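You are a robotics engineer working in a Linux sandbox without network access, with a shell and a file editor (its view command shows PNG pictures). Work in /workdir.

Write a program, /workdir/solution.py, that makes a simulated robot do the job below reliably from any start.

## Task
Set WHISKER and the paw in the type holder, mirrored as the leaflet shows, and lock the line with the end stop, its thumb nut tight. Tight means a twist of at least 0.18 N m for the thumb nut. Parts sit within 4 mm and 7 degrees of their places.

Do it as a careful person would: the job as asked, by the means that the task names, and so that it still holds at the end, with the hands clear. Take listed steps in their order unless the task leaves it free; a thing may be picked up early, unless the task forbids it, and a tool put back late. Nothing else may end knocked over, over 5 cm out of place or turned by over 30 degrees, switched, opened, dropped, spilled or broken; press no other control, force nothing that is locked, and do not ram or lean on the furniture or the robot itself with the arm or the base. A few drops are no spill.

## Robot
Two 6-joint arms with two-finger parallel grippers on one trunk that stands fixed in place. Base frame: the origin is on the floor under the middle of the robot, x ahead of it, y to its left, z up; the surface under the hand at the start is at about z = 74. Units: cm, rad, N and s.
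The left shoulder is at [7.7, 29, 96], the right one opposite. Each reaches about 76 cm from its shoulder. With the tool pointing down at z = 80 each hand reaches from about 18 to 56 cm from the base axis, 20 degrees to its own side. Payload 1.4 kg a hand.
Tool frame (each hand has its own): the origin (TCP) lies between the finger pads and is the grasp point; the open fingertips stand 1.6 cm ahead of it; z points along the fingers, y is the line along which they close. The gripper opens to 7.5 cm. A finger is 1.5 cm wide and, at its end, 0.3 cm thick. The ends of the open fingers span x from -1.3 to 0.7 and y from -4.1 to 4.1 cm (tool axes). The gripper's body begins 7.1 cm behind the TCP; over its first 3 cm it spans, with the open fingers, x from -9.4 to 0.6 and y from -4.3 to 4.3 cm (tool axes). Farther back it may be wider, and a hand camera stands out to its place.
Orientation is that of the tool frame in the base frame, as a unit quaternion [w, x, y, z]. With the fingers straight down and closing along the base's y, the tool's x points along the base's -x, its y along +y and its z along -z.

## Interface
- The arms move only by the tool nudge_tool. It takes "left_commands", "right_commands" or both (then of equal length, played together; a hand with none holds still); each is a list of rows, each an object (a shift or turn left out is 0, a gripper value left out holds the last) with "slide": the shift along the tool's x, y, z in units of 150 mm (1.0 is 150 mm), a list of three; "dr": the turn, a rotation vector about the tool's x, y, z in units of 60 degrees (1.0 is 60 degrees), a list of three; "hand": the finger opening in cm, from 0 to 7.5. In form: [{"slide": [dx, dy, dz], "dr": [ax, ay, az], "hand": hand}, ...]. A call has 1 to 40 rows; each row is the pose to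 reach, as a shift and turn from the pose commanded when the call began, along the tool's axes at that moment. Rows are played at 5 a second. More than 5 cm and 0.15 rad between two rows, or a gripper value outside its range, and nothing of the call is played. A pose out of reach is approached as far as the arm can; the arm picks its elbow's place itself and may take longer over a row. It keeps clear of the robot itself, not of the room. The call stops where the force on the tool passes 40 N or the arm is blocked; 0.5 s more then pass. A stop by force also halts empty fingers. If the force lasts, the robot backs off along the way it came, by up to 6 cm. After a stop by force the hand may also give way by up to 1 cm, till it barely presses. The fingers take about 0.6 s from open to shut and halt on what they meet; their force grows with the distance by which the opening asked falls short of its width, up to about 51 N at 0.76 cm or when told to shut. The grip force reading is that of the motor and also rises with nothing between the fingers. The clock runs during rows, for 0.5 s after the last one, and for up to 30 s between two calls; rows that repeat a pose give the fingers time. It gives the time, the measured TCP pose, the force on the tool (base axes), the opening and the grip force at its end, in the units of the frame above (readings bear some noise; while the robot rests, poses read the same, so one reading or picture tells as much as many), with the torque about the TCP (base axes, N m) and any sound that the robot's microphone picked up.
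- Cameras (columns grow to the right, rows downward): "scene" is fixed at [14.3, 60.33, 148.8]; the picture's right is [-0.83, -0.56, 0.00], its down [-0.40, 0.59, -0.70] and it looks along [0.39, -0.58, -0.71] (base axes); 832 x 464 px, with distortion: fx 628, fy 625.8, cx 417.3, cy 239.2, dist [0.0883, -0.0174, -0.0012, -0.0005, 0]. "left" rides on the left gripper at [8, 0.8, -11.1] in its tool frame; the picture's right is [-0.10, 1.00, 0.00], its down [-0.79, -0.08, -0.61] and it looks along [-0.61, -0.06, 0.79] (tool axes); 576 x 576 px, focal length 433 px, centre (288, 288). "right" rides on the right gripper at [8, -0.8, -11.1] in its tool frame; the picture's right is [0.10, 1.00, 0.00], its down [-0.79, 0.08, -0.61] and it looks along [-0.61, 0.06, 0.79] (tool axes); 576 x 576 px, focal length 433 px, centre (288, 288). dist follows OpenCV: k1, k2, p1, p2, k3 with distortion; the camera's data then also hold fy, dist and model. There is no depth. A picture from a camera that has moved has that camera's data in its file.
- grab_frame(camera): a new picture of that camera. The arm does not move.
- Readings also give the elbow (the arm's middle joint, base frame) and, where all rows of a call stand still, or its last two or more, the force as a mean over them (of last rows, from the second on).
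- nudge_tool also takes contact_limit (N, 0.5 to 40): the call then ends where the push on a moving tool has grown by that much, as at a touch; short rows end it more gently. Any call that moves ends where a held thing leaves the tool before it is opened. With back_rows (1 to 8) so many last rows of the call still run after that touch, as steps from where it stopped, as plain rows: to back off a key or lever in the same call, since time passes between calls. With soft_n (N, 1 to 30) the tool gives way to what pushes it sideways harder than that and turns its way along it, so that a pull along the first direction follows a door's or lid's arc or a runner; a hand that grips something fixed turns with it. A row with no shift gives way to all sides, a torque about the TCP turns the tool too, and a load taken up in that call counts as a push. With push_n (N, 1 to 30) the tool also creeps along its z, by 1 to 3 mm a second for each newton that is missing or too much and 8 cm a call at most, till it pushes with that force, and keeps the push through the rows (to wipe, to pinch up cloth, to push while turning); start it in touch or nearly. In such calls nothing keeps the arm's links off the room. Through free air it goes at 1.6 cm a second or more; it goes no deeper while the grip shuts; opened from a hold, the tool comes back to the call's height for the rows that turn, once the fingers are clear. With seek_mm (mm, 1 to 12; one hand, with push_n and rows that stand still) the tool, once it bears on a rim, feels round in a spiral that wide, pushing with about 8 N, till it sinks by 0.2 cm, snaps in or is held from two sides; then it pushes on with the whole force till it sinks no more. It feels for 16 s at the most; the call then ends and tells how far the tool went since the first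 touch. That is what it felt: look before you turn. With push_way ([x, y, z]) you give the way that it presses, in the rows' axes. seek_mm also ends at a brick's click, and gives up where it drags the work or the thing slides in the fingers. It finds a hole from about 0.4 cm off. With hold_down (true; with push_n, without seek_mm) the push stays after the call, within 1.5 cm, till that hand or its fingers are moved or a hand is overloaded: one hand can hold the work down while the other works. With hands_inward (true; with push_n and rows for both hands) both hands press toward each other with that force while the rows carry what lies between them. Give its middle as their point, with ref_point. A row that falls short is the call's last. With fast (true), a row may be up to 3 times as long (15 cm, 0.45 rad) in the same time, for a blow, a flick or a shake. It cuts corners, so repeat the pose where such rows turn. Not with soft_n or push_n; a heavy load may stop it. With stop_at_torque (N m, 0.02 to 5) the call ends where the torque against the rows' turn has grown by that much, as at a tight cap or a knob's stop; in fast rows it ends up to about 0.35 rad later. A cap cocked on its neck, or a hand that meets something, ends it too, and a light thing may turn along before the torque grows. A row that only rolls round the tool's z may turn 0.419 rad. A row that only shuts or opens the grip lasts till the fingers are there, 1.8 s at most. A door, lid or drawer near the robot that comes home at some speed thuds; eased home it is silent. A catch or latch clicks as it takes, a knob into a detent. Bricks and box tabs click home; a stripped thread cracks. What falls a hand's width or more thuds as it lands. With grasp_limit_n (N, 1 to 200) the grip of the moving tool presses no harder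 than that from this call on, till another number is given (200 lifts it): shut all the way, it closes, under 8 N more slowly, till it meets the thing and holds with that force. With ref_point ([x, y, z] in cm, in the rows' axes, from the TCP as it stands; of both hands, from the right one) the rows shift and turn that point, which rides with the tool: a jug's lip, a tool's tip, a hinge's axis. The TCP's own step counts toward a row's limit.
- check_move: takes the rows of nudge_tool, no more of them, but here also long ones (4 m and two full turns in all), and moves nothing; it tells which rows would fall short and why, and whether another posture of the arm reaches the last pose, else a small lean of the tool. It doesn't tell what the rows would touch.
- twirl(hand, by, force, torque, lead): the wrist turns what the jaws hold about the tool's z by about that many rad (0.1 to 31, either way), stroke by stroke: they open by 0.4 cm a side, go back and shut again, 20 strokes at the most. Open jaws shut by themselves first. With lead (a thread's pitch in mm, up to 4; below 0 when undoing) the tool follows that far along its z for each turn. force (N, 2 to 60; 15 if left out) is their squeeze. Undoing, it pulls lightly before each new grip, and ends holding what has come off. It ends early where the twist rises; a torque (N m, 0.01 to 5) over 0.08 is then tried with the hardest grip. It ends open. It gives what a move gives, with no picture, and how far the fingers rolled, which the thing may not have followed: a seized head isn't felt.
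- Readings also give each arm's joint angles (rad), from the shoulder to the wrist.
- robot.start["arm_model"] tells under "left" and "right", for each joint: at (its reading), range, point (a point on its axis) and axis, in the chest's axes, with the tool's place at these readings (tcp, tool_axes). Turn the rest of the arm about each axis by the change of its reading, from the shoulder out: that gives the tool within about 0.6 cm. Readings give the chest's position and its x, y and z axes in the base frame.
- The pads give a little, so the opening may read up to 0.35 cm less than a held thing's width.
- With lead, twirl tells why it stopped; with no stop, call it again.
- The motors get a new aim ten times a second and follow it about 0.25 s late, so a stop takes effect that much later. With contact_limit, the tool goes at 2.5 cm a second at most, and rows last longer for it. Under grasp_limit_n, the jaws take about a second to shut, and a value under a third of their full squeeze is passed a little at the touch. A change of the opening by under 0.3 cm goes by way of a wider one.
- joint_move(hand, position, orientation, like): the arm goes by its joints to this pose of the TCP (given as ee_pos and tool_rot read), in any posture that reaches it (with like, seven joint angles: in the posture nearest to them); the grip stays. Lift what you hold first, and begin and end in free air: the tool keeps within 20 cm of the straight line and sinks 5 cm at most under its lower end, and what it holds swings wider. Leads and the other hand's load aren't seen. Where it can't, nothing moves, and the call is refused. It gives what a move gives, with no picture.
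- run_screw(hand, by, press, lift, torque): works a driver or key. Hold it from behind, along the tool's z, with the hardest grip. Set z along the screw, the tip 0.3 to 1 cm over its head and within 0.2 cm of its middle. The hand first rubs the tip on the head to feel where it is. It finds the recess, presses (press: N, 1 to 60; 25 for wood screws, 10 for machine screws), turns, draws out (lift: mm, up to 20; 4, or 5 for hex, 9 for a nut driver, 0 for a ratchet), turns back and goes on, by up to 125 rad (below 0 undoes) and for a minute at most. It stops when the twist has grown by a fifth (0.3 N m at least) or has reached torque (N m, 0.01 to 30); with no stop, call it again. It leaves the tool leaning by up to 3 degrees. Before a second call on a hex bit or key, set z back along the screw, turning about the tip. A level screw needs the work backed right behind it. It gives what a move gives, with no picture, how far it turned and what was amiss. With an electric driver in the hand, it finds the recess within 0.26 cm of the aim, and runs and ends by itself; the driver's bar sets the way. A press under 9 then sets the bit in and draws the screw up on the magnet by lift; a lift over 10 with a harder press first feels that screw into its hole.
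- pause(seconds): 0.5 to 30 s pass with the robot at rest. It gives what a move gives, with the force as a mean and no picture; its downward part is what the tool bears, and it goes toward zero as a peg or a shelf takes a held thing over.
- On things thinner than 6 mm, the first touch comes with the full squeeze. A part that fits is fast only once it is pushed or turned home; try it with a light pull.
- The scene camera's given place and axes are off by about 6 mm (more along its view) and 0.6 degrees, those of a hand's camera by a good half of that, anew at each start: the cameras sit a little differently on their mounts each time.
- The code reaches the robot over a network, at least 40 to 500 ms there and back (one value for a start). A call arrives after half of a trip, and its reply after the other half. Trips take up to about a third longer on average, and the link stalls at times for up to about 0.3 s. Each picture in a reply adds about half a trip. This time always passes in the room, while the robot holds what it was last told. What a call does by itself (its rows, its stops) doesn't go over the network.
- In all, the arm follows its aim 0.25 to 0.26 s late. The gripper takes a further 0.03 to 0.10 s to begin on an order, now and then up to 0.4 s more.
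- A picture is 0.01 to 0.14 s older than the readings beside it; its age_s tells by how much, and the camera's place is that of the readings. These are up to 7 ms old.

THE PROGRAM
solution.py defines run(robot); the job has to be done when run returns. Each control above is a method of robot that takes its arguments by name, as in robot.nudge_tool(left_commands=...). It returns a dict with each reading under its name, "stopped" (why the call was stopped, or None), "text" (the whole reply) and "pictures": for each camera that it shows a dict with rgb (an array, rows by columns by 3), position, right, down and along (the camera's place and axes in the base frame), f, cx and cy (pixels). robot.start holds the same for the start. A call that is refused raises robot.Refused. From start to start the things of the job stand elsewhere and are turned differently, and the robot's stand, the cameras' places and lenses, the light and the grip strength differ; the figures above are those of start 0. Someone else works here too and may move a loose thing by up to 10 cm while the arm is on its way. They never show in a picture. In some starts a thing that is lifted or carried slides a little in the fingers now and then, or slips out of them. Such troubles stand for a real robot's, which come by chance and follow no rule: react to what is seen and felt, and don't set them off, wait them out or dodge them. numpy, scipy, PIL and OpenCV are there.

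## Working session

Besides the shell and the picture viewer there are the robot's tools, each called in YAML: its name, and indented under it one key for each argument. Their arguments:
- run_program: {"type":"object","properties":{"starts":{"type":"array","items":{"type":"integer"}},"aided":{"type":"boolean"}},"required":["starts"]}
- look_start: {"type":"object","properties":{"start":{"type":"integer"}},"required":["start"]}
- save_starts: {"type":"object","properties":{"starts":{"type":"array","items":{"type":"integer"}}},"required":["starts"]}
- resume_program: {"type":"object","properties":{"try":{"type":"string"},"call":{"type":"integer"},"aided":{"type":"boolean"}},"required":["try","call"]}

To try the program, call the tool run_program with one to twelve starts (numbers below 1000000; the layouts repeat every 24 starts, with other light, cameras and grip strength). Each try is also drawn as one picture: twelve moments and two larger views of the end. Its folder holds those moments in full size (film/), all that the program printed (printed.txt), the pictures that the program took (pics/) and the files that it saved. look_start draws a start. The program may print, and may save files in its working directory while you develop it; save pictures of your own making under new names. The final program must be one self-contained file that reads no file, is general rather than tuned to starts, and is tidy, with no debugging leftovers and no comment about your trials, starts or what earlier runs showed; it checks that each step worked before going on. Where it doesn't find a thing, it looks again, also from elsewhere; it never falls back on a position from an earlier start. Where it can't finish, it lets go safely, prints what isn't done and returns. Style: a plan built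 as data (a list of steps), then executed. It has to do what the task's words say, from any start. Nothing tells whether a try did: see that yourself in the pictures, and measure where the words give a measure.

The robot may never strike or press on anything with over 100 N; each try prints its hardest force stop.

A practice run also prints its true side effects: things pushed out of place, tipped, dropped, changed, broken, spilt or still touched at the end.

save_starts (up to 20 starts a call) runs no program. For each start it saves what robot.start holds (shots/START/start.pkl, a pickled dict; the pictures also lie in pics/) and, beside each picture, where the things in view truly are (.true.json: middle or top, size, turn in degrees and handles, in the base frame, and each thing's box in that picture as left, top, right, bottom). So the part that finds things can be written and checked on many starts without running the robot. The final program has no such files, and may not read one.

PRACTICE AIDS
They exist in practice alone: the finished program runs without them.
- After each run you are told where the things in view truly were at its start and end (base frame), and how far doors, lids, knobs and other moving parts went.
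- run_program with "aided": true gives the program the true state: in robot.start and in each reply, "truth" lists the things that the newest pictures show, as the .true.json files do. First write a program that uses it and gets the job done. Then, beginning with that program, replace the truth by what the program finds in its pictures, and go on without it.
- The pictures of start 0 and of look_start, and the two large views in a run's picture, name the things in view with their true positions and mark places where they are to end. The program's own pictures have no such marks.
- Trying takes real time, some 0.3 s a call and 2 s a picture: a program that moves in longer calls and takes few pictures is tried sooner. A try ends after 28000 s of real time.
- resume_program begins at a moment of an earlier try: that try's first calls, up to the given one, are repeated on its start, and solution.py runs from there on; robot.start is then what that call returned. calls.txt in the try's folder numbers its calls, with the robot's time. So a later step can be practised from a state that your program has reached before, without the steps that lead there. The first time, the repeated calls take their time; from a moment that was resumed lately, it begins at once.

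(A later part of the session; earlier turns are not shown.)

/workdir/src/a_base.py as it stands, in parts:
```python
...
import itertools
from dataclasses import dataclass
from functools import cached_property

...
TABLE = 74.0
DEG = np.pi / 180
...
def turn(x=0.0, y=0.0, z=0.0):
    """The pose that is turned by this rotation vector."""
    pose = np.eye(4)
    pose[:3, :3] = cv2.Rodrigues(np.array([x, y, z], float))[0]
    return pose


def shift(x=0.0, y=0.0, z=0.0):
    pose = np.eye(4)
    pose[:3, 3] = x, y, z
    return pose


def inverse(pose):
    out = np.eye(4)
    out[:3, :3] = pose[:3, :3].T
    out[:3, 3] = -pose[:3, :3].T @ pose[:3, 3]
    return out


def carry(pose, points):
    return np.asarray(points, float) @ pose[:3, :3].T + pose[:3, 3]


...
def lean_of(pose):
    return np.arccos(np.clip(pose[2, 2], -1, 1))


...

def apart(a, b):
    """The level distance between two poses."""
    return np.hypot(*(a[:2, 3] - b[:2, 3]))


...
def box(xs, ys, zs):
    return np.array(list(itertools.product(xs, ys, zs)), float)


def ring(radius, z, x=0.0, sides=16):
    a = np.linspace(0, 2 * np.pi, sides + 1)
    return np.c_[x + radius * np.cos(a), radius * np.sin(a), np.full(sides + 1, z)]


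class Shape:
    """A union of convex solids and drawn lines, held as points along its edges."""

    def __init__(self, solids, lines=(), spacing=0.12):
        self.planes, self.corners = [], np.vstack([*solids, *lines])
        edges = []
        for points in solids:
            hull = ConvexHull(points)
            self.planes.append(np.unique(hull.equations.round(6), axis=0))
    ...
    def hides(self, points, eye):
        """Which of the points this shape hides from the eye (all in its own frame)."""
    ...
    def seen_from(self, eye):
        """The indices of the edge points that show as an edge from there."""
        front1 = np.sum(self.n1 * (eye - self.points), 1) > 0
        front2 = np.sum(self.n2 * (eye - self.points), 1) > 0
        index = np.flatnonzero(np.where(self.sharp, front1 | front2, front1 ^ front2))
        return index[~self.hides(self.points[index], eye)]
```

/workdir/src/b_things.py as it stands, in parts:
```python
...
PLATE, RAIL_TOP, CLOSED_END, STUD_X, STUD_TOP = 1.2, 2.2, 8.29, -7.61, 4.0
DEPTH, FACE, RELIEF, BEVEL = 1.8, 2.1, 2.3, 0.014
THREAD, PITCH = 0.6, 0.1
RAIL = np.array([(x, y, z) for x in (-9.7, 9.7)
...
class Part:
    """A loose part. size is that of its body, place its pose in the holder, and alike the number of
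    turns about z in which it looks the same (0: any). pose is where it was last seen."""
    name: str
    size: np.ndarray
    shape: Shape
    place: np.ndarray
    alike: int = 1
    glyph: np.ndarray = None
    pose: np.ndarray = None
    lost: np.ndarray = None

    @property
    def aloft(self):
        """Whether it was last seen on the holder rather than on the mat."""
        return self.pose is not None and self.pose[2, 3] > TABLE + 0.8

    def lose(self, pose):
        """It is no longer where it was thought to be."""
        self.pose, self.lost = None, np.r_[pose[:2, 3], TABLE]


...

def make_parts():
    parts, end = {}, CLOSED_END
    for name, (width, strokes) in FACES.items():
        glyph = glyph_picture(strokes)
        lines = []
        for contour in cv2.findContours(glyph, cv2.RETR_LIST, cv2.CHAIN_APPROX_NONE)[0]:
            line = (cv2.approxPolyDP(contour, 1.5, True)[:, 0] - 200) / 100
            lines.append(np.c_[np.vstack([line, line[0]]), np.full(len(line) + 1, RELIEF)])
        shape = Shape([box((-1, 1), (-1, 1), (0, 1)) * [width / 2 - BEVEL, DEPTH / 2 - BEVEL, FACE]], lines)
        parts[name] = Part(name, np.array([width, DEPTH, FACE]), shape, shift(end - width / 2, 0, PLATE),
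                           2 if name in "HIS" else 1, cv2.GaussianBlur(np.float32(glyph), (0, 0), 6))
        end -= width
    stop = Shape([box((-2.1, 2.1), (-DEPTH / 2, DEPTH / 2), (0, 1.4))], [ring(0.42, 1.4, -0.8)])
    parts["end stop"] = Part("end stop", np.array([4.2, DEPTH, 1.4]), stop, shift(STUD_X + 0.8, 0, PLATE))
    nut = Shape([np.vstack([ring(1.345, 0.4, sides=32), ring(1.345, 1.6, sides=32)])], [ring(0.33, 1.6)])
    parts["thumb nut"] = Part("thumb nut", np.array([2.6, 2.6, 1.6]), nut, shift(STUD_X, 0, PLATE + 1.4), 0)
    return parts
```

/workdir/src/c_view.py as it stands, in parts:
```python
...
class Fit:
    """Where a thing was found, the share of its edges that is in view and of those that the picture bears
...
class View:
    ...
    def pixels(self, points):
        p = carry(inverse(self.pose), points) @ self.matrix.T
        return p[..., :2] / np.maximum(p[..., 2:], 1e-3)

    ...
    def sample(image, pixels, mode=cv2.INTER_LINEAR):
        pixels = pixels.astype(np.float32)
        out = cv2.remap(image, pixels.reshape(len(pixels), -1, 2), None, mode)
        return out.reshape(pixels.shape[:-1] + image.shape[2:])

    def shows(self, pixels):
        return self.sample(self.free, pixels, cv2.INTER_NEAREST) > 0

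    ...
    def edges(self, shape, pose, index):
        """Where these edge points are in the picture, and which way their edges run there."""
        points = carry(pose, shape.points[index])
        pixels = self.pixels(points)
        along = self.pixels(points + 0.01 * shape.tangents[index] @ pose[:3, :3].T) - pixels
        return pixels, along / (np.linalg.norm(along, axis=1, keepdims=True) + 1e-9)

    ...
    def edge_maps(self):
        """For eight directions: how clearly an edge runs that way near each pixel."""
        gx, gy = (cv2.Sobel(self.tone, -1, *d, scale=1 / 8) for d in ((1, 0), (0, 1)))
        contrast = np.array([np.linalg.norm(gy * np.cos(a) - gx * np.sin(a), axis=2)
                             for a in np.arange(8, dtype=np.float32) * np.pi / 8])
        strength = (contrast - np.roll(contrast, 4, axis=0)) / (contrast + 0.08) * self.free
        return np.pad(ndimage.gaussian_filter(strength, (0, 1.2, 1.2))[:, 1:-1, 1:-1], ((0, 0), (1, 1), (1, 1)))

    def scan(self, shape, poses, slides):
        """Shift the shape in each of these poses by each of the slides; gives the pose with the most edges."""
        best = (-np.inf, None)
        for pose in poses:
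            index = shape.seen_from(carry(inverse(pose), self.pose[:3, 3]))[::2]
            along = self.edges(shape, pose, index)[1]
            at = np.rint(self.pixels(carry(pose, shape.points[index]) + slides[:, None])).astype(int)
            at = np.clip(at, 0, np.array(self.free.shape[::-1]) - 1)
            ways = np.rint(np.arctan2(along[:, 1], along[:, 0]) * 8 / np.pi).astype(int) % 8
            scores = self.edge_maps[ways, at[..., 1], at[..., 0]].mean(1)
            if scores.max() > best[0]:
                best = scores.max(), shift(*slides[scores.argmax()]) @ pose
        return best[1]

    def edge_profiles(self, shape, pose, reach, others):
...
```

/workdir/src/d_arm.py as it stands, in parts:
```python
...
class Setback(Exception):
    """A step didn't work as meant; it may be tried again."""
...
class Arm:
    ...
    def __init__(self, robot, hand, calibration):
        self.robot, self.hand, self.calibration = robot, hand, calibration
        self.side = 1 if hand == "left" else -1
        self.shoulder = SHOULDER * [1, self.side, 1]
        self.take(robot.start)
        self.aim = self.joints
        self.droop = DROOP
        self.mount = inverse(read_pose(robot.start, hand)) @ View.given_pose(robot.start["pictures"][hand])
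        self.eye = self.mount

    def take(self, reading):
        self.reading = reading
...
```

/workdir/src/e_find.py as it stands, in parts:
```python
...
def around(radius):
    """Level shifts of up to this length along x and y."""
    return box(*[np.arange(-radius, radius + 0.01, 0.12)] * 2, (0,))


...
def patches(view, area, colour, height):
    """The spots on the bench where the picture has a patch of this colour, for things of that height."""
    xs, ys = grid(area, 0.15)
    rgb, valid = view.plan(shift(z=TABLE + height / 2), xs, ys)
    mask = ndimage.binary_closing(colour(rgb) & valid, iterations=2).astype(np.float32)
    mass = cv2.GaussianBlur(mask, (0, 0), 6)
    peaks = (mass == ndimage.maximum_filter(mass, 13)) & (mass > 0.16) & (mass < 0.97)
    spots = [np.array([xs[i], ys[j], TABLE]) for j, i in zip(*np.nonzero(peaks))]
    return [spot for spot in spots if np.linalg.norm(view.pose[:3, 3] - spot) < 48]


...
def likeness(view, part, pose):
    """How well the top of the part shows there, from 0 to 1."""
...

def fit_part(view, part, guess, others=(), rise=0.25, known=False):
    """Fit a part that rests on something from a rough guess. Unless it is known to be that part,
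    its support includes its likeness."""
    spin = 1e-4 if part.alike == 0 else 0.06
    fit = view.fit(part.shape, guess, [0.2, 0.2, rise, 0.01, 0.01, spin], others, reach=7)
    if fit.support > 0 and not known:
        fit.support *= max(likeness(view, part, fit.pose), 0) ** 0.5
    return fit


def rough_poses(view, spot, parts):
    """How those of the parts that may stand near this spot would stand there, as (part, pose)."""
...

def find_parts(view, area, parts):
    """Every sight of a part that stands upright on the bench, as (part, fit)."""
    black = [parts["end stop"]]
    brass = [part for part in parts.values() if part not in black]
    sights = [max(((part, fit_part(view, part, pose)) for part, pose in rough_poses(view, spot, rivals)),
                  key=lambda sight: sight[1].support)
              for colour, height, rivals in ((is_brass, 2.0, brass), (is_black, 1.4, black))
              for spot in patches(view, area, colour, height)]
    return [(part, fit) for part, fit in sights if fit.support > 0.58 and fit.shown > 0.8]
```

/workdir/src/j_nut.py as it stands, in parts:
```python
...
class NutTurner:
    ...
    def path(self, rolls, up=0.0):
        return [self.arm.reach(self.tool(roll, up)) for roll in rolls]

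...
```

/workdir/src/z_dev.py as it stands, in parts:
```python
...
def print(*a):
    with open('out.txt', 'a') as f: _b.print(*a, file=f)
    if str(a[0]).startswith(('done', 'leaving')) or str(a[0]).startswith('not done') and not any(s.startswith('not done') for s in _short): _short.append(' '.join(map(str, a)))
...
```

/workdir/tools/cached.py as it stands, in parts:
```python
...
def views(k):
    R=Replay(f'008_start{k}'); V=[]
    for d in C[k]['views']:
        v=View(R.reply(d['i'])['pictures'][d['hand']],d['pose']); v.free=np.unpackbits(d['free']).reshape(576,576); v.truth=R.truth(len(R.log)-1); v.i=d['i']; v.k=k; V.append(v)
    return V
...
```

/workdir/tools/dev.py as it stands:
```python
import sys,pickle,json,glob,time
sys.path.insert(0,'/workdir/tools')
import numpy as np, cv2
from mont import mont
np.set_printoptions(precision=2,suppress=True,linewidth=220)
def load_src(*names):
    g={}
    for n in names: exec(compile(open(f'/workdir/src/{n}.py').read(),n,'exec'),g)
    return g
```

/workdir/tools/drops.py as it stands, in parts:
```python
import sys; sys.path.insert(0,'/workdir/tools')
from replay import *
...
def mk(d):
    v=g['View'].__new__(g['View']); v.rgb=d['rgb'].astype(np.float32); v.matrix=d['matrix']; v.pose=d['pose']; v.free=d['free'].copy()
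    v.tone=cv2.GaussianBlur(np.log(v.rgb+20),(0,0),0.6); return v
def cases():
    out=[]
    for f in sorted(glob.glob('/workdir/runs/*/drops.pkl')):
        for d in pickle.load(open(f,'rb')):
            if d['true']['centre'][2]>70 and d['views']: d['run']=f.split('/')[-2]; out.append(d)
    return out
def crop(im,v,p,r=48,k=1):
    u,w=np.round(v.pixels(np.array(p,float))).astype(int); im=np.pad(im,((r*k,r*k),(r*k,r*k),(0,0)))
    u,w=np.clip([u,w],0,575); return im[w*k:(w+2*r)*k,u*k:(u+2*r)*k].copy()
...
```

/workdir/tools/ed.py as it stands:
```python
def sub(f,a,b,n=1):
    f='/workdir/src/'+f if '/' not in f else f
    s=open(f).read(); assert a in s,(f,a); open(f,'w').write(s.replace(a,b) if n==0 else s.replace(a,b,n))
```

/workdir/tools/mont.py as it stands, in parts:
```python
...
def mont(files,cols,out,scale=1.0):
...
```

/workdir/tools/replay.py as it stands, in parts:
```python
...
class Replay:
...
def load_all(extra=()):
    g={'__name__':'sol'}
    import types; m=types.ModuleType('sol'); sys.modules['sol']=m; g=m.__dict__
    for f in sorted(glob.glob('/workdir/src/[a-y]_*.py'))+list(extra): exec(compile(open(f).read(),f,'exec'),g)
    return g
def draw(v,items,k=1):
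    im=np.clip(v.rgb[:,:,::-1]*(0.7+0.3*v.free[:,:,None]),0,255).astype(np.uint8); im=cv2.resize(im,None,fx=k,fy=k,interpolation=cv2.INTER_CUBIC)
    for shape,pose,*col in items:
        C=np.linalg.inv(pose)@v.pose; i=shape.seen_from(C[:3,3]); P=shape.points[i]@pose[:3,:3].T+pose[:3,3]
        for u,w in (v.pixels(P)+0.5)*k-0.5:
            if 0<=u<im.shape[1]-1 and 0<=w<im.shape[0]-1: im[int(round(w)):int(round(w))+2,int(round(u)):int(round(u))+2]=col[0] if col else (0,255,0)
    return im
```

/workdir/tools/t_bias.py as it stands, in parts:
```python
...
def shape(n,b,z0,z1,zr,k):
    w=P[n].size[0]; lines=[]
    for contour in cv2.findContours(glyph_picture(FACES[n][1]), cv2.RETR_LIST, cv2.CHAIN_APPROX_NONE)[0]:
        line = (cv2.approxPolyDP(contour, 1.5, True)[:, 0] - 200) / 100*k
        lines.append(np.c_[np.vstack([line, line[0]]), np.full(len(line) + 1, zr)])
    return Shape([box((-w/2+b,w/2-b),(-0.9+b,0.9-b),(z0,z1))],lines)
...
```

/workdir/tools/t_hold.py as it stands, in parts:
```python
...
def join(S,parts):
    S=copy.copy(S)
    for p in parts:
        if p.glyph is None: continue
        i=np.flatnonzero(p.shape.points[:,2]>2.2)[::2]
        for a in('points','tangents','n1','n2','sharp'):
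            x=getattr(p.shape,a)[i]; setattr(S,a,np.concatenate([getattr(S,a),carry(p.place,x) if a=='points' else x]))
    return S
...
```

View /workdir/view/a.png

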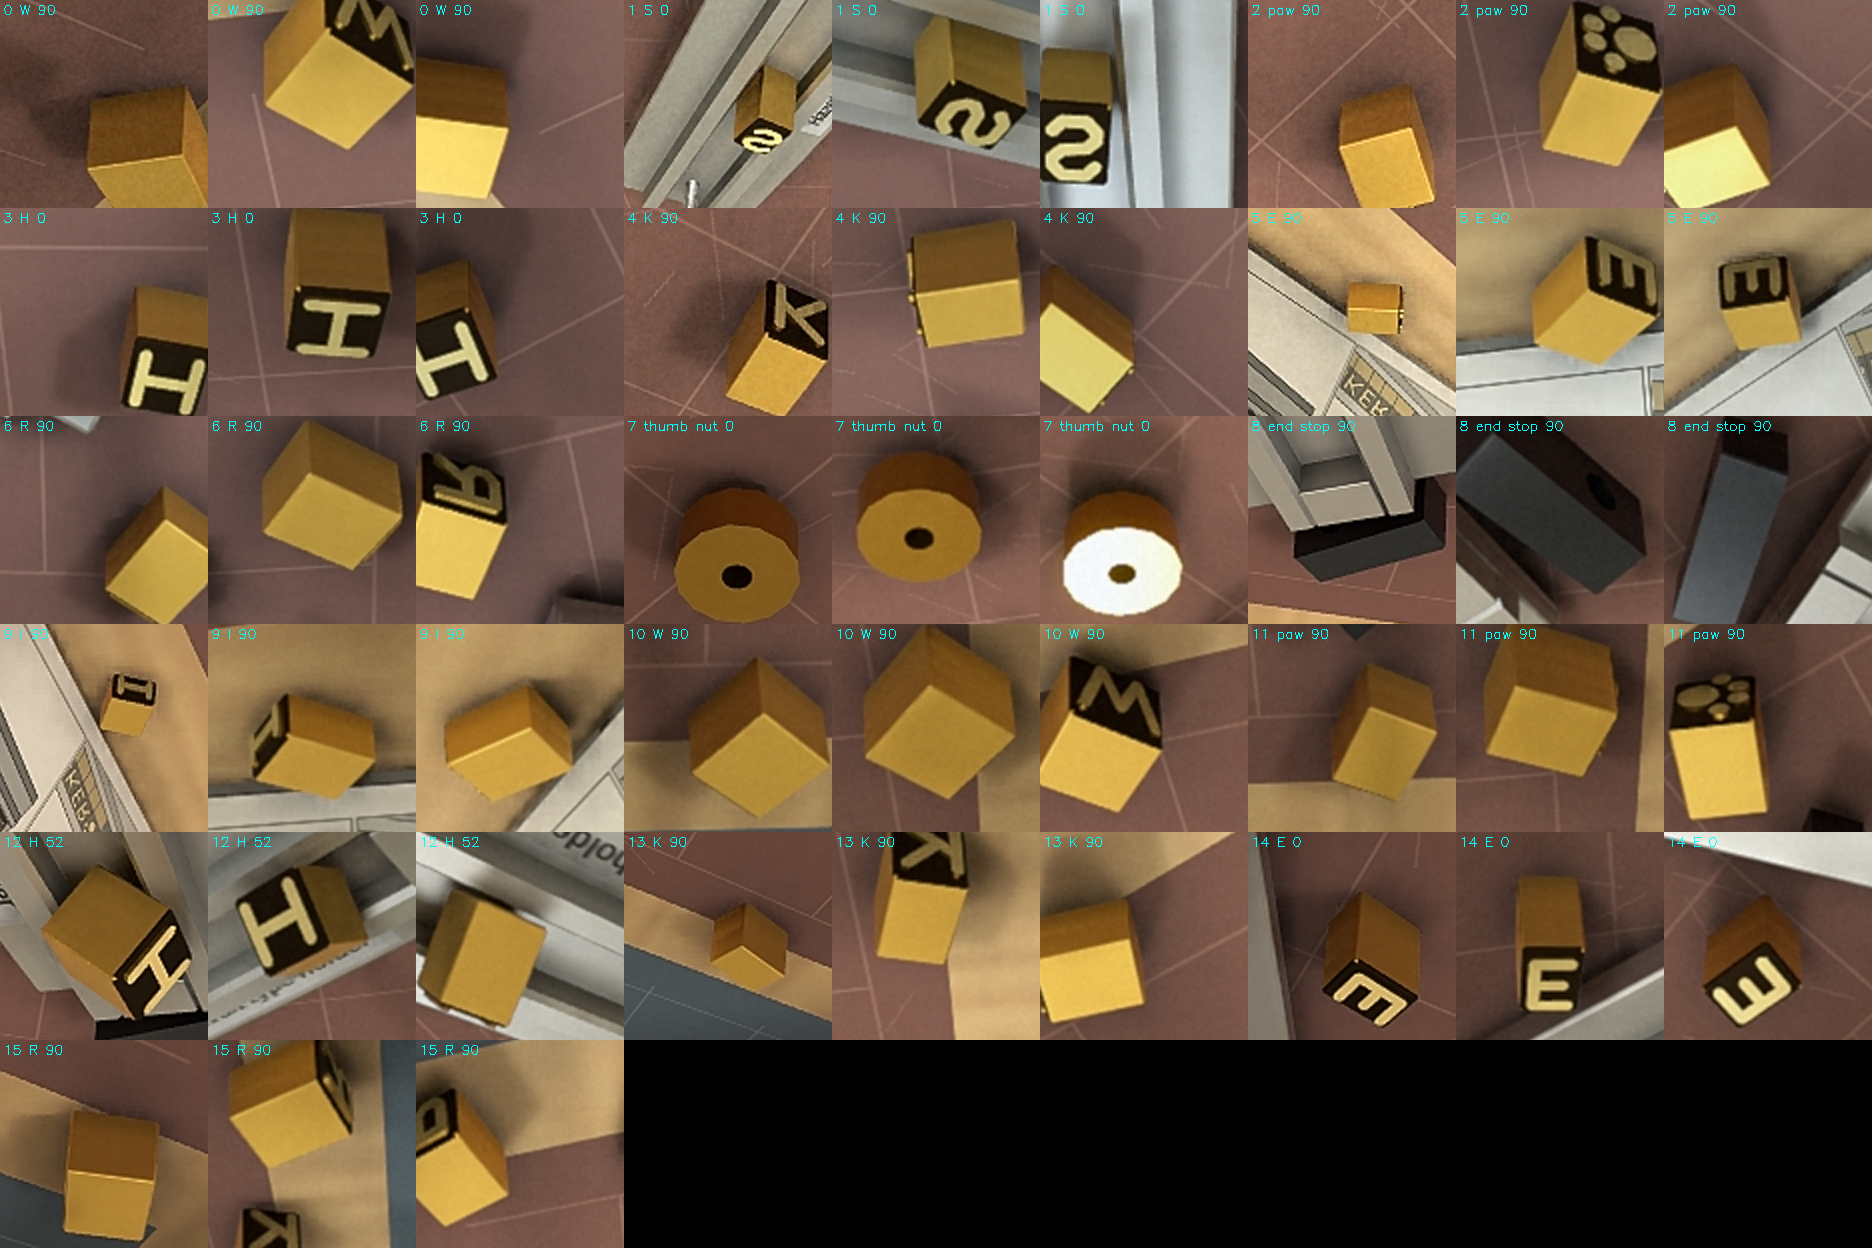

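```bash
cd /workdir; python3 - <<'E'
import sys; sys.path.insert(0,'tools')
from replay import *
np.set_printoptions(precision=2,suppress=True,linewidth=220)
g=load_all(); R=Replay('037_start48')
cmd={h:g['read_pose'](R.log[0][2],h) for h in g['HANDS']}
for i,(n,kw,r) in enumerate(R.log[:84]):
    if n=='nudge_tool':
        h='left' if 'left_commands' in kw else 'right'; l=kw[h+'_commands'][-1]
        cmd[h]=cmd[h]@g['from_vector'](np.r_[np.array(l['slide'])*15,np.array(l['dr'])*np.pi/3])
        m=g['read_pose'](r,h)
        if i>=40 and (i<56 or i>66): print(i,h[0],len(kw[h+'_commands']),cmd[h][:3,3],g['offset'](m,cmd[h]),np.array(r[h+'_joint angles']),' '.join(x for x in r['text'].split('\n') if 'reach' in x or 'stopped' in x)[-110:])
        if r['stopped']: cmd[h]=m
    elif n=='joint_move': print(i,n); cmd[kw['hand']]=g['read_pose'](r,kw['hand'])
E
```

```text
41 r 10 [40.86 13.24 91.59] [ 0.07 -0.01 -2.24 -0.04 -0.01  0.03] [0.89 0.82 0.   1.07 0.69 1.57 0.04] 
43 r 14 [ 8.87 13.4  83.6 ] [12.09  2.42  1.47 -0.04  0.   -0.56] [ 1.22  0.68  0.    1.45  0.61  1.36 -0.4 ] ached as far as the arm can: row 9 (row 9: the arm would meet the robot's body; short by 0.9 cm and 0.035 rad)
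45 r 23 [ 23.02 -40.15  97.66] [-13.21   3.05   1.75   0.    -0.04  -0.34] [-1.11 -0.64  0.    2.19  1.52  1.51 -0.18]  far as the arm can: row 22 (row 22: joint 4 at its end (1 is at the shoulder); short by 1.7 cm and 0.087 rad)
46 l 23 [ 5.94 11.8  82.65] [11.17  2.91  5.    0.13  0.21  0.19] [ 0.96 -0.17  0.    2.38  0.93  1.82  1.14] hed as far as the arm can: row 16 (row 16: the arm would meet the robot's body; short by 1.4 cm and 0.035 rad)
48 l 29 [ 9.37 13.51 83.11] [7.62 2.03 4.41 0.43 0.05 2.35] [ 0.93 -0.16  0.    2.38  0.93  1.8   0.98] oached as far as the arm can: row 3 (row 3: the arm would meet the robot's body; short by 0.4 cm and 0.07 rad)
50 l 34 [23.41 40.25 97.77] [ -6.45 -24.69 -10.25   0.19  -0.06  -0.46] [ 0.93 -0.16  0.    2.38  0.93  1.79  0.97] ached as far as the arm can: row 1 (row 1: the arm would meet the robot's body; short by 1.1 cm and 0.087 rad)
51 r 18 [32.31  0.72 82.32] [-1.28 -2.35  2.64  0.01 -0.01 -0.35] [0.84 0.59 0.   1.57 0.91 1.58 0.07] 
53 r 16 [32.75  0.86 78.49] [-0.68 -2.19  2.22  0.   -0.03 -0.32] [0.84 0.69 0.   1.59 0.79 1.6  0.04] 
55 r 20 [32.62  1.12 76.53] [-0.36 -2.4   2.31 -0.   -0.03 -0.33] [0.84 0.73 0.   1.6  0.73 1.59 0.02] 
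67 r 3 [30.14 -1.62 82.91] [-1.04 -0.66  1.85  0.01 -0.02 -0.3 ] [0.84 0.5  0.   1.73 0.83 1.63 0.58] 
68 joint_move
69 r 1 [29.   -2.36 84.64] [0.01 0.   0.   0.   0.   0.  ] [0.84 0.5  0.   1.73 0.84 1.63 0.59] 
70 r 17 [ 22.66 -39.79  97.77] [ 1.12 -0.42  0.04 -0.02 -0.01  0.  ] [-0.53 -0.15  0.    1.96  1.26  1.57  0.04] 
71 l 16 [49.49 11.57 88.15] [-18.73 -28.24  -9.66   0.29  -0.09  -0.45] [1.16 1.41 0.   0.32 1.26 1.87 0.25] 
73 l 15 [ 26.75 -16.86  82.28] [ 3.52  1.26 -5.25  0.06  0.02 -0.  ] [1.16 1.44 0.   0.31 1.29 1.87 0.25] r as the arm can: row 1 (row 1: the arm can't take that pose from this posture; short by 2.3 cm and 0.035 rad)
74 l 15 [49.47  9.43 88.11] [ -1.58  -8.73 -11.42  -0.24   0.17  -0.09] [0.51 1.06 0.   1.09 0.77 1.45 0.79] 
76 l 5 [48.03  0.62 82.69] [ 0.64 -0.54 -6.58  0.03  0.1   0.  ] [0.51 1.27 0.   0.7  1.05 1.43 0.8 ] 
77 l 16 [50.82 13.26 88.12] [ -4.41  -8.63 -10.96  -0.22   0.3   -0.03] [ 0.43  1.05  0.    1.11  0.88  1.04 -0.59] 
79 l 5 [46.56  4.56 82.6 ] [ 0.1  -1.29 -5.35  0.01  0.17  0.05] [ 0.43  1.27  0.    0.7   1.18  0.98 -0.53] 
80 l 7 [40.88 11.89 93.8 ] [  1.62  -2.5  -14.    -0.07   0.1   -0.06] [ 0.45  0.66  0.    1.69  0.53  1.41 -0.03] 
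82 l 5 [42.66  9.31 82.63] [ 0.75 -0.62 -6.25  0.01  0.03  0.02] [ 0.46  0.78  0.    1.63  0.48  1.41 -0.  ] ol passed its limit at 40 N (the readings are from after the stop); the commanded pose is now the measured one
83 l 8 [50.99 12.86 91.34] [-0.9  -0.12 -1.45  0.    0.03 -0.02] [ 0.35  0.47  0.    1.62  0.49  1.52 -0.01] 
```

```bash
cd /workdir; grep -h "out of reach" runs/03[0-6]*/out.txt runs/037_start59/out.txt 2>/dev/null | cut -c1-200 | head; python3 - <<'E'
import sys; sys.path.insert(0,'tools')
from replay import *
np.set_printoptions(precision=2,suppress=True,linewidth=220)
g=load_all(); R=Replay('037_start48')
print([x for x in R.log[43][2]['text'].split('\n') if 'reach' in x]); print(R.log[43][2].keys())
# which row was the last commanded one?
cmd={h:g['read_pose'](R.log[0][2],h) for h in g['HANDS']}
for i,(n,kw,r) in enumerate(R.log[:47]):
    if n=='nudge_tool':
        h='left' if 'left_commands' in kw else 'right'
        P=[cmd[h]@g['from_vector'](np.r_[np.array(l['slide'])*15,np.array(l['dr'])*np.pi/3]) for l in kw[h+'_commands']]
        m=g['read_pose'](r,h); cmd[h]=P[-1]
        if i in (43,46): 
            d=[np.linalg.norm(g['offset'](m,p)[:3]) for p in P]; k=int(np.argmin(d)); print(i,k+1,g['offset'](m,P[k]),r['t']-R.log[i-1][2]['t']); cmd[h]=P[k]
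        if i==45: print(i,g['offset'](m,P[-1]))
E
```

```text
["right hand out of reach, approached as far as the arm can: row 9 (row 9: the arm would meet the robot's body; short by 0.9 cm and 0.035 rad)"]
dict_keys(['stopped', 'text', 't', 'left_ee_pos', 'left_tool_rot', 'left_wrist_force', 'left_wrist_torque', 'left_grip_width', 'left_gripper_force', 'left_joint angles', 'left_elbow', 'right_ee_pos', 'right_tool_rot', 'right_wrist_force', 'right_wrist_torque', 'right_grip_width', 'right_gripper_force', 'right_joint angles', 'right_elbow', 'right hand out of reach, approached as far as the arm can', "right joints allow a turn about the tool's z of", 'chest position', 'chest axes', 'truth', 'pictures'])Traceback (most recent call last):
  File "<stdin>", line 14, in <module>
KeyError: 't'
```

```bash
cd /workdir; python3 - <<'E'
import sys; sys.path.insert(0,'tools')
from replay import *
np.set_printoptions(precision=2,suppress=True,linewidth=220)
g=load_all(); R=Replay('037_start48')
cmd={h:g['read_pose'](R.log[0][2],h) for h in g['HANDS']}
for i,(n,kw,r) in enumerate(R.log[:56]):
    if n=='nudge_tool':
        h='left' if 'left_commands' in kw else 'right'
        P=[cmd[h]@g['from_vector'](np.r_[np.array(l['slide'])*15,np.array(l['dr'])*np.pi/3]) for l in kw[h+'_commands']]
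        m=g['read_pose'](r,h); cmd[h]=P[-1]
        if i>=43:
            k=len(P)-1
            if 'out of reach' in r['text']: k=int(r['text'].split('can: row ')[1].split(' ')[0])-1
            print(i,h,k+1,len(P),g['offset'](m,P[k]),r['t']); cmd[h]=P[k]
E
```

```text
43 right 9 14 [ 1.13 -0.33 -1.17 -0.04  0.01 -0.07] 91.0
45 right 22 23 [ 0.99  0.5  -0.38 -0.   -0.02  0.04] 96.3
46 left 16 23 [ 0.91  0.59  0.97 -0.01  0.04  0.01] 100.2
48 left 3 29 [ 1.38  0.15  0.67 -0.01 -0.03  0.09] 101.6
50 left 1 34 [ 1.92 -0.44 -0.03 -0.02 -0.04  0.  ] 102.8
51 right 18 18 [-1.78  1.44  0.13  0.01  0.01  0.03] 107.1
53 right 16 16 [-1.27  1.78 -0.3  -0.   -0.01  0.06] 111.3
55 right 20 20 [-1.1   1.55 -0.21 -0.01 -0.01  0.05] 116.3
```

```bash
cd /workdir; cat > /tmp/e3.py <<'E'
import sys; sys.path.insert(0,'/workdir/tools')
from ed import sub
# ---- base
sub('a_base.py','''def apart(a, b):''','''def settled(pose):
    """The pose with the axis that is nearly plumb, if there is one, made so."""
    k = np.abs(pose[2, :3]).argmax()
    fix = np.cross(pose[:3, k] * np.sign(pose[2, k]), [0, 0, 1])
    return pose if np.linalg.norm(fix) > 0.17 else pose @ turn(*fix @ pose[:3, :3])


def apart(a, b):''')
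sub('a_base.py','''class Shape:''','''CUBE = [turn(*vector).round() for vector in Rotation.create_group("O").as_rotvec()]


class Shape:''')
sub('a_base.py','from dataclasses import dataclass\n','from dataclasses import dataclass\n')
# ---- things
sub('b_things.py','''    """A loose part. size is that of its body, place its pose in the holder, and alike the number of
    turns about z in which it looks the same (0: any). pose is where it was last seen."""''','''    """A loose part. size is that of its body, place its pose in the holder, alike the number of turns about z
    in which it looks the same (0: any) and hole its hole's x and radius. pose is where it was last seen."""''')
sub('b_things.py','''    pose: np.ndarray = None
    lost: np.ndarray = None

    @property
    def aloft(self):
        """Whether it was last seen on the holder rather than on the mat."""
        return self.pose is not None and self.pose[2, 3] > TABLE + 0.8

    def lose(self, pose):
        """It is no longer where it was thought to be."""
        self.pose, self.lost = None, np.r_[pose[:2, 3], TABLE]
''','''    hole: tuple = None
    pose: np.ndarray = None
    lost: np.ndarray = None

    @property
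    def fallen(self):
        return self.pose is not None and lean_of(self.pose) > 0.1

    def floor(self, pose):
        """The height of its lowest point in this pose."""
        return (self.shape.corners @ pose[2, :3]).min() + pose[2, 3]

    def resting(self, rotation):
        """Its pose when it is turned like this and rests over the origin."""
        pose = rotation @ shift(*-self.shape.middle)
        return shift(z=-self.floor(pose)) @ pose

    def lose(self, pose):
        """It is no longer where it was thought to be."""
        self.pose, self.lost = None, np.r_[pose[:2, 3], TABLE]

    @cached_property
    def sides(self):
        """Its flat sides, each as its normal, points on it and how bright these are, from 0 to 1."""
        sides = []
        for axis, sign in itertools.product(range(3) if self.alike else [2], (1, -1)):
            spans = [[sign * half] if k == axis else np.arange(0.15 - half, half - 0.14, 0.1)
                     for k, half in enumerate(self.size / 2)]
            points = box(*spans) + [0, 0, self.size[2] / 2]
            points = points if self.alike else points[np.hypot(*points[:, :2].T) < 1.2]
            bright = np.ones(len(points))
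            if axis == 2 and self.hole is not None:
                bright = 1.0 * (np.hypot(points[:, 0] - self.hole[0], points[:, 1]) > self.hole[1])
            elif axis == 2 and sign == 1:
                points[:, 2] = RELIEF - 0.05
                bright = self.glyph[tuple(np.rint(200 + 100 * points[:, 1::-1].T).astype(int))]
            sides.append((sign * np.eye(3)[axis], points, bright))
        return sides
''')
sub('b_things.py','''[ring(0.42, 1.4, -0.8)])
    parts["end stop"] = Part("end stop", np.array([4.2, DEPTH, 1.4]), stop, shift(STUD_X + 0.8, 0, PLATE))''','''[ring(0.42, z, -0.8) for z in (0, 1.4)])
    parts["end stop"] = Part("end stop", np.array([4.2, DEPTH, 1.4]), stop, shift(STUD_X + 0.8, 0, PLATE),
                             hole=(-0.8, 0.42))''')
sub('b_things.py','''    nut = Shape([np.vstack([ring(1.345, 0.4, sides=32), ring(1.345, 1.6, sides=32)])], [ring(0.33, 1.6)])
    parts["thumb nut"] = Part("thumb nut", np.array([2.6, 2.6, 1.6]), nut, shift(STUD_X, 0, PLATE + 1.4), 0)''','''    nut = Shape([np.vstack([ring(1.345, z, sides=32) for z in (0.4, 1.6)]), np.vstack([ring(BOSS, z) for z in (0, 0.4)])],
                [ring(0.33, z) for z in (0, 1.6)])
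    parts["thumb nut"] = Part("thumb nut", np.array([2.6, 2.6, 1.6]), nut, shift(STUD_X, 0, PLATE + 1.4), 0,
                              hole=(0.0, 0.33))''')
sub('b_things.py','THREAD, PITCH = 0.6, 0.1','THREAD, PITCH, BOSS = 0.6, 0.1, 0.75')
# ---- view
sub('c_view.py','''    def scan(self, shape, poses, slides):
        """Shift the shape in each of these poses by each of the slides; gives the pose with the most edges."""
        best = (-np.inf, None)
        for pose in poses:
            index = shape.seen_from(carry(inverse(pose), self.pose[:3, 3]))[::2]
            along = self.edges(shape, pose, index)[1]
            at = np.rint(self.pixels(carry(pose, shape.points[index]) + slides[:, None])).astype(int)
            at = np.clip(at, 0, np.array(self.free.shape[::-1]) - 1)
            ways = np.rint(np.arctan2(along[:, 1], along[:, 0]) * 8 / np.pi).astype(int) % 8
            scores = self.edge_maps[ways, at[..., 1], at[..., 0]].mean(1)
            if scores.max() > best[0]:
                best = scores.max(), shift(*slides[scores.argmax()]) @ pose
        return best[1]
''','''    def slide(self, shape, pose, slides):
        """Shift the shape by each of the slides; gives how well its edges show at best, and its pose there."""
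        index = shape.seen_from(carry(inverse(pose), self.pose[:3, 3]))[::2]
        along = self.edges(shape, pose, index)[1]
        at = np.rint(self.pixels(carry(pose, shape.points[index]) + slides[:, None])).astype(int)
        at = np.clip(at, 0, np.array(self.free.shape[::-1]) - 1)
        ways = np.rint(np.arctan2(along[:, 1], along[:, 0]) * 8 / np.pi).astype(int) % 8
        scores = self.edge_maps[ways, at[..., 1], at[..., 0]].mean(1)
        return scores.max(), shift(*slides[scores.argmax()]) @ pose

    def scan(self, shape, poses, slides):
        """The best that sliding gives from any of these poses."""
        return max((self.slide(shape, pose, slides) for pose in poses), key=lambda result: result[0])[1]
''')
# ---- arm
sub('d_arm.py','''                self.aim = self.joints
                return False
''','''                self.aim = self.joints
                return False
            if "out of reach" in self.reading["text"]:
                self.aim = self.joints
                raise Setback(f"the {self.hand} arm fell short of a pose")
''')
# ---- find
sub('e_find.py','''    mask = ndimage.binary_closing(colour(rgb) & valid, iterations=2).astype(np.float32)
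    mass = cv2.GaussianBlur(mask, (0, 0), 6)
    peaks = (mass == ndimage.maximum_filter(mass, 13)) & (mass > 0.16) & (mass < 0.97)
''','''    nearest = ndimage.distance_transform_edt(~valid, return_distances=False, return_indices=True)
    ground = cv2.medianBlur(np.uint8(rgb[tuple(nearest)]), 51)
    odd = np.abs(np.log((rgb + 10) / (ground + 10.0))).max(2) > 0.22
    mask = ndimage.binary_closing(colour(rgb) & odd & valid, iterations=2).astype(np.float32)
    mass = cv2.GaussianBlur(mask, (0, 0), 6)
    peaks = (mass == ndimage.maximum_filter(mass, 13)) & (mass > 0.16)
''')
sub('e_find.py','''def fit_part(view, part, guess, others=(), rise=0.25, known=False):
    """Fit a part that rests on something from a rough guess. Unless it is known to be that part,
    its support includes its likeness."""
    spin = 1e-4 if part.alike == 0 else 0.06
    fit = view.fit(part.shape, guess, [0.2, 0.2, rise, 0.01, 0.01, spin], others, reach=7)
''','''def semblance(view, part, pose, others=()):
    """How well the sides of a part in any pose show there, from 0 to 1: with its face or hole, or else plain."""
    eye = view.pose[:3, 3]
    toward = carry(inverse(pose), eye) - part.shape.middle
    scores, weights = [0.5], [1.0]
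    for normal, points, bright in part.sides:
        points, facing = carry(pose, points), normal @ toward / np.linalg.norm(toward)
        clear = view.shows(view.pixels(points))
        for other, place in others:
            clear &= ~other.hides(carry(inverse(place), points), carry(inverse(place), eye))
        if facing > 0.2 and clear.sum() > 20:
            tone, bright = view.sample(view.tone, view.pixels(points[clear]))[:, 1], bright[clear]
            match = np.mean((tone - tone.mean()) * bright) / ((tone.std() + 0.005) * (bright.std() + 1e-6))
            scores.append(np.clip(match / 0.7, 0, 1) if bright.std() > 0.1 else np.exp(-(tone.std() / 0.3) ** 2))
            weights.append(facing * clear.sum())
    return np.average(scores, weights=weights)


def fit_part(view, part, guess, others=(), rise=0.25, known=False):
    """Fit a part that rests on something from a rough guess. Unless it is known to be that part,
    its support includes its likeness."""
    up = guess[2, :3] ** 2
    turns = np.maximum(0.06 * up, 0.01 if up.max() > 0.995 else 0.08) * [1, 1, 1 if part.alike else 1e-3]
    fit = view.fit(part.shape, guess, np.r_[0.2 + (rise - 0.2) * up, turns], others, reach=7)
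''')
sub('e_find.py','''def find_parts(view, area, parts):
    """Every sight of a part that stands upright on the bench, as (part, fit)."""
    black = [parts["end stop"]]
    brass = [part for part in parts.values() if part not in black]
    sights = [max(((part, fit_part(view, part, pose)) for part, pose in rough_poses(view, spot, rivals)),
                  key=lambda sight: sight[1].support)
              for colour, height, rivals in ((is_brass, 2.0, brass), (is_black, 1.4, black))
              for spot in patches(view, area, colour, height)]
    return [(part, fit) for part, fit in sights if fit.support > 0.58 and fit.shown > 0.8]
''','''def colour_of(part):
    return is_black if part.name == "end stop" else is_brass


def find_parts(view, area, parts):
    """Every sight of a part that stands upright on the bench, as (part, fit)."""
    sights = []
    for colour, height in ((is_brass, 2.0), (is_black, 1.4)):
        rivals = [part for part in parts.values() if colour_of(part) is colour]
        for spot in patches(view, area, colour, height):
            fits = [(part, fit_part(view, part, pose)) for part, pose in rough_poses(view, spot, rivals)]
            sights.append(max(fits, key=lambda sight: sight[1].support))
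    return [(part, fit) for part, fit in sights if fit.support > 0.58 and fit.shown > 0.8]


def fit_fallen(views, part, middle, others):
    """Fit a part that lies anyhow near this point in several pictures: first its outline, flat on a side or
    else leaning, then which of its sides is which."""
    area, sights = np.repeat(middle[:2], 2) + [-7, 7, -7, 7], []
    for view in views:
        spots = [np.r_[spot[:2], middle[2]] for spot in patches(view, area, colour_of(part), 2 * (middle[2] - TABLE))]
        sights.append((view, min(spots + [middle], key=lambda spot: np.linalg.norm(spot - middle) + 2.5 * (spot is middle))))
    centred, slides = shift(*-part.shape.middle), around(0.4 * part.size[0] + 0.3)

    def slid(rotation):
        return [view.slide(part.shape, shift(*spot) @ rotation @ centred, slides) for view, spot in sights]

    def fitted(rotation):
        fits = [fit_part(view, part, pose, others, 0.5, known=True) for view, (_, pose) in zip(views, slid(rotation))]
        for view, fit in zip(views, fits):
            fit.support *= semblance(view, part, fit.pose, others) ** 0.5
        weights = np.array([(fit.support > 0) * fit.shown + 1e-3 for fit in fits])
        supports = np.array([fit.support for fit in fits])
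        middles = [carry(fit.pose, part.shape.middle) for fit in fits]
        pose = fits[np.argmax(supports * weights)].pose.copy()
        pose[:3, 3] = np.average(middles, 0, weights * supports ** 2 + 1e-6) - pose[:3, :3] @ part.shape.middle
        return Fit(settled(pose), np.average(supports, weights=weights), weights.sum())

    level = [turn(z=yaw * DEG) @ side for yaw in np.arange(0, 180, 6) for side in (turn(), turn(x=np.pi / 2), turn(y=np.pi / 2))]
    leaning = [turn(*vector) for vector in Rotation.random(1500, 0).as_rotvec()]
    best = Fit(shift(*middle))
    for rotations, count in ((level, 1), (leaning, 2)):
        outlines = sorted(rotations, key=lambda rotation: -sum(score for score, _ in slid(rotation)))[:count]
        fits = [fitted(outline @ side) for outline in outlines for side in CUBE]
        fits.sort(key=lambda fit: -fit.support); print('   fallen',[('%.2f'%f.support,round(lean_of(f.pose)/DEG)) for f in fits[:5]]) #D
        fit = max(fits, key=lambda fit: fit.support)
        best = fit if fit.support > best.support + 0.03 else best
        if best.support > 0.75:
            break
    return best
''')
E
python3 /tmp/e3.py; cat > tools/t_fallen.py <<'E'
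import sys,time; sys.path.insert(0,'/workdir/tools')
from drops import *
P=g['make_parts'](); ims=[]; pick=[int(a) for a in sys.argv[1:]]
for i,d in enumerate(cases()):
    if pick and i not in pick: continue
    part=P[d['name']]; views=[mk(v) for v in d['views']]; t0=time.time()
    mid=d['spot'].copy(); near=np.max(np.abs(g['carry'](g['inverse'](d['holder']),mid)[:2])-[9.7,3.4])
    mid[2]=75.0+1.5*(near<0)
    others=[(g['HOLDER'],d['holder'])] if near<4 else []
    f=g['fit_fallen'](views,part,mid,others)
    print(i,d['name'],'tilt',d['true']['tilt'],'yaw',d['true']['yaw'],'-> %.2f %.1f lean %.0f yaw %.0f'%(f.support,f.shown,g['lean_of'](f.pose)/g['DEG'],np.degrees(np.arctan2(f.pose[1,0],f.pose[0,0]))),g['carry'](f.pose,part.shape.middle)-d['true']['centre'],'%.1fs'%(time.time()-t0))
    for j in range(3):
        if j>=len(views): ims.append(np.zeros((156,156,3),np.uint8)); continue
        v=views[j]; ff=g['fit_part'](v,part,v.scan(part.shape,[f.pose],g['around'](1.0)),others,0.4,True)
        im=cv2.resize(crop(draw(v,[(part.shape,ff.pose,(255,0,0))],2),v,g['carry'](ff.pose,part.shape.middle),52,2),(156,156),interpolation=cv2.INTER_AREA)
        cv2.putText(im,'%d %.2f'%(i,ff.support),(3,14),0,0.45,(255,255,0),1); ims.append(im)
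mont(ims,12,'/workdir/view/a.png')
E
python3 tools/t_fallen.py
```

```text
   fallen [('0.88', 90), ('0.78', 90), ('0.68', 90), ('0.68', 90), ('0.62', 90)]
0 W tilt 90 yaw -132.0 -> 0.88 3.0 lean 90 yaw -132 [-1.46  0.57  0.4 ] 2.6s
   fallen [('0.90', 0), ('0.90', 0), ('0.65', 180), ('0.65', 180), ('0.44', 0)]
1 S tilt 0 yaw -36.0 -> 0.90 2.9 lean 0 yaw 145 [-1.14  0.62  0.43] 2.1s
   fallen [('0.87', 90), ('0.76', 180), ('0.75', 90), ('0.74', 180), ('0.62', 90)]
2 paw tilt 90 yaw 158.0 -> 0.87 3.0 lean 90 yaw -169 [-1.23  0.65  0.42] 2.4s
   fallen [('0.90', 0), ('0.90', 0), ('0.62', 180), ('0.61', 180), ('0.50', 180)]
3 H tilt 0 yaw -11.0 -> 0.90 3.0 lean 0 yaw 168 [-1.36  0.61  0.58] 2.1s
   fallen [('0.85', 90), ('0.79', 90), ('0.73', 90), ('0.73', 90), ('0.59', 180)]
4 K tilt 90 yaw 3.0 -> 0.85 3.0 lean 90 yaw 3 [-1.25  0.56  0.37] 2.0s
   fallen [('0.92', 90), ('0.80', 90), ('0.73', 90), ('0.72', 90), ('0.51', 90)]
5 E tilt 90 yaw 135.0 -> 0.92 3.0 lean 90 yaw 8 [-0.95  0.53  0.34] 1.8s
   fallen [('0.87', 90), ('0.80', 90), ('0.63', 90), ('0.61', 90), ('0.55', 90)]
6 R tilt 90 yaw 58.0 -> 0.87 3.0 lean 90 yaw -8 [-1.29  0.6   0.65] 2.2s
   fallen [('0.84', 0), ('0.84', 0), ('0.84', 0), ('0.83', 0), ('0.26', 180)]
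7 thumb nut tilt 0 yaw -26.0 -> 0.84 3.0 lean 0 yaw -108 [-0.53 -0.08  0.3 ] 2.3s
   fallen [('0.76', 90), ('0.76', 90), ('0.68', 90), ('0.68', 90), ('0.42', 90)]
8 end stop tilt 90 yaw -140.0 -> 0.76 2.8 lean 90 yaw -139 [-0.73  0.02  0.23] 3.7s
   fallen [('0.64', 90), ('0.64', 90), ('0.62', 90), ('0.62', 90), ('0.52', 90)]
   fallen [('0.68', 90), ('0.67', 90), ('0.64', 90), ('0.64', 90), ('0.63', 90)]
9 I tilt 90 yaw -54.0 -> 0.68 3.0 lean 90 yaw -56 [0.28 0.54 0.67] 7.6s
   fallen [('0.89', 90), ('0.78', 90), ('0.67', 90), ('0.67', 90), ('0.66', 90)]
10 W tilt 90 yaw 138.0 -> 0.89 3.0 lean 90 yaw 138 [-0.76  0.14  0.26] 2.4s
   fallen [('0.89', 90), ('0.78', 90), ('0.70', 180), ('0.70', 180), ('0.65', 90)]
11 paw tilt 90 yaw -38.0 -> 0.89 3.0 lean 90 yaw 114 [-0.89  0.07 -0.02] 2.3s
   fallen [('0.29', 180), ('0.29', 180), ('0.28', 180), ('0.26', 180), ('0.25', 90)]
   fallen [('0.86', 53), ('0.85', 53), ('0.85', 52), ('0.84', 52), ('0.68', 126)]
12 H tilt 52 yaw 119.0 -> 0.86 3.0 lean 53 yaw 119 [-0.58 -0.14  0.11] 11.4s
   fallen [('0.85', 90), ('0.75', 90), ('0.65', 90), ('0.64', 90), ('0.62', 90)]
13 K tilt 90 yaw 72.0 -> 0.85 3.0 lean 90 yaw 73 [-1.08 -0.16 -0.16] 2.2s
   fallen [('0.84', 0), ('0.64', 0), ('0.61', 180), ('0.60', 180), ('0.41', 0)]
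14 E tilt 0 yaw -101.0 -> 0.84 3.0 lean 0 yaw -100 [-0.43 -0.02  0.27] 2.3s
   fallen [('0.86', 90), ('0.74', 90), ('0.63', 90), ('0.61', 90), ('0.54', 90)]
15 R tilt 90 yaw -70.0 -> 0.86 3.0 lean 90 yaw -70 [-0.93 -0.16  0.05] 2.2s
```

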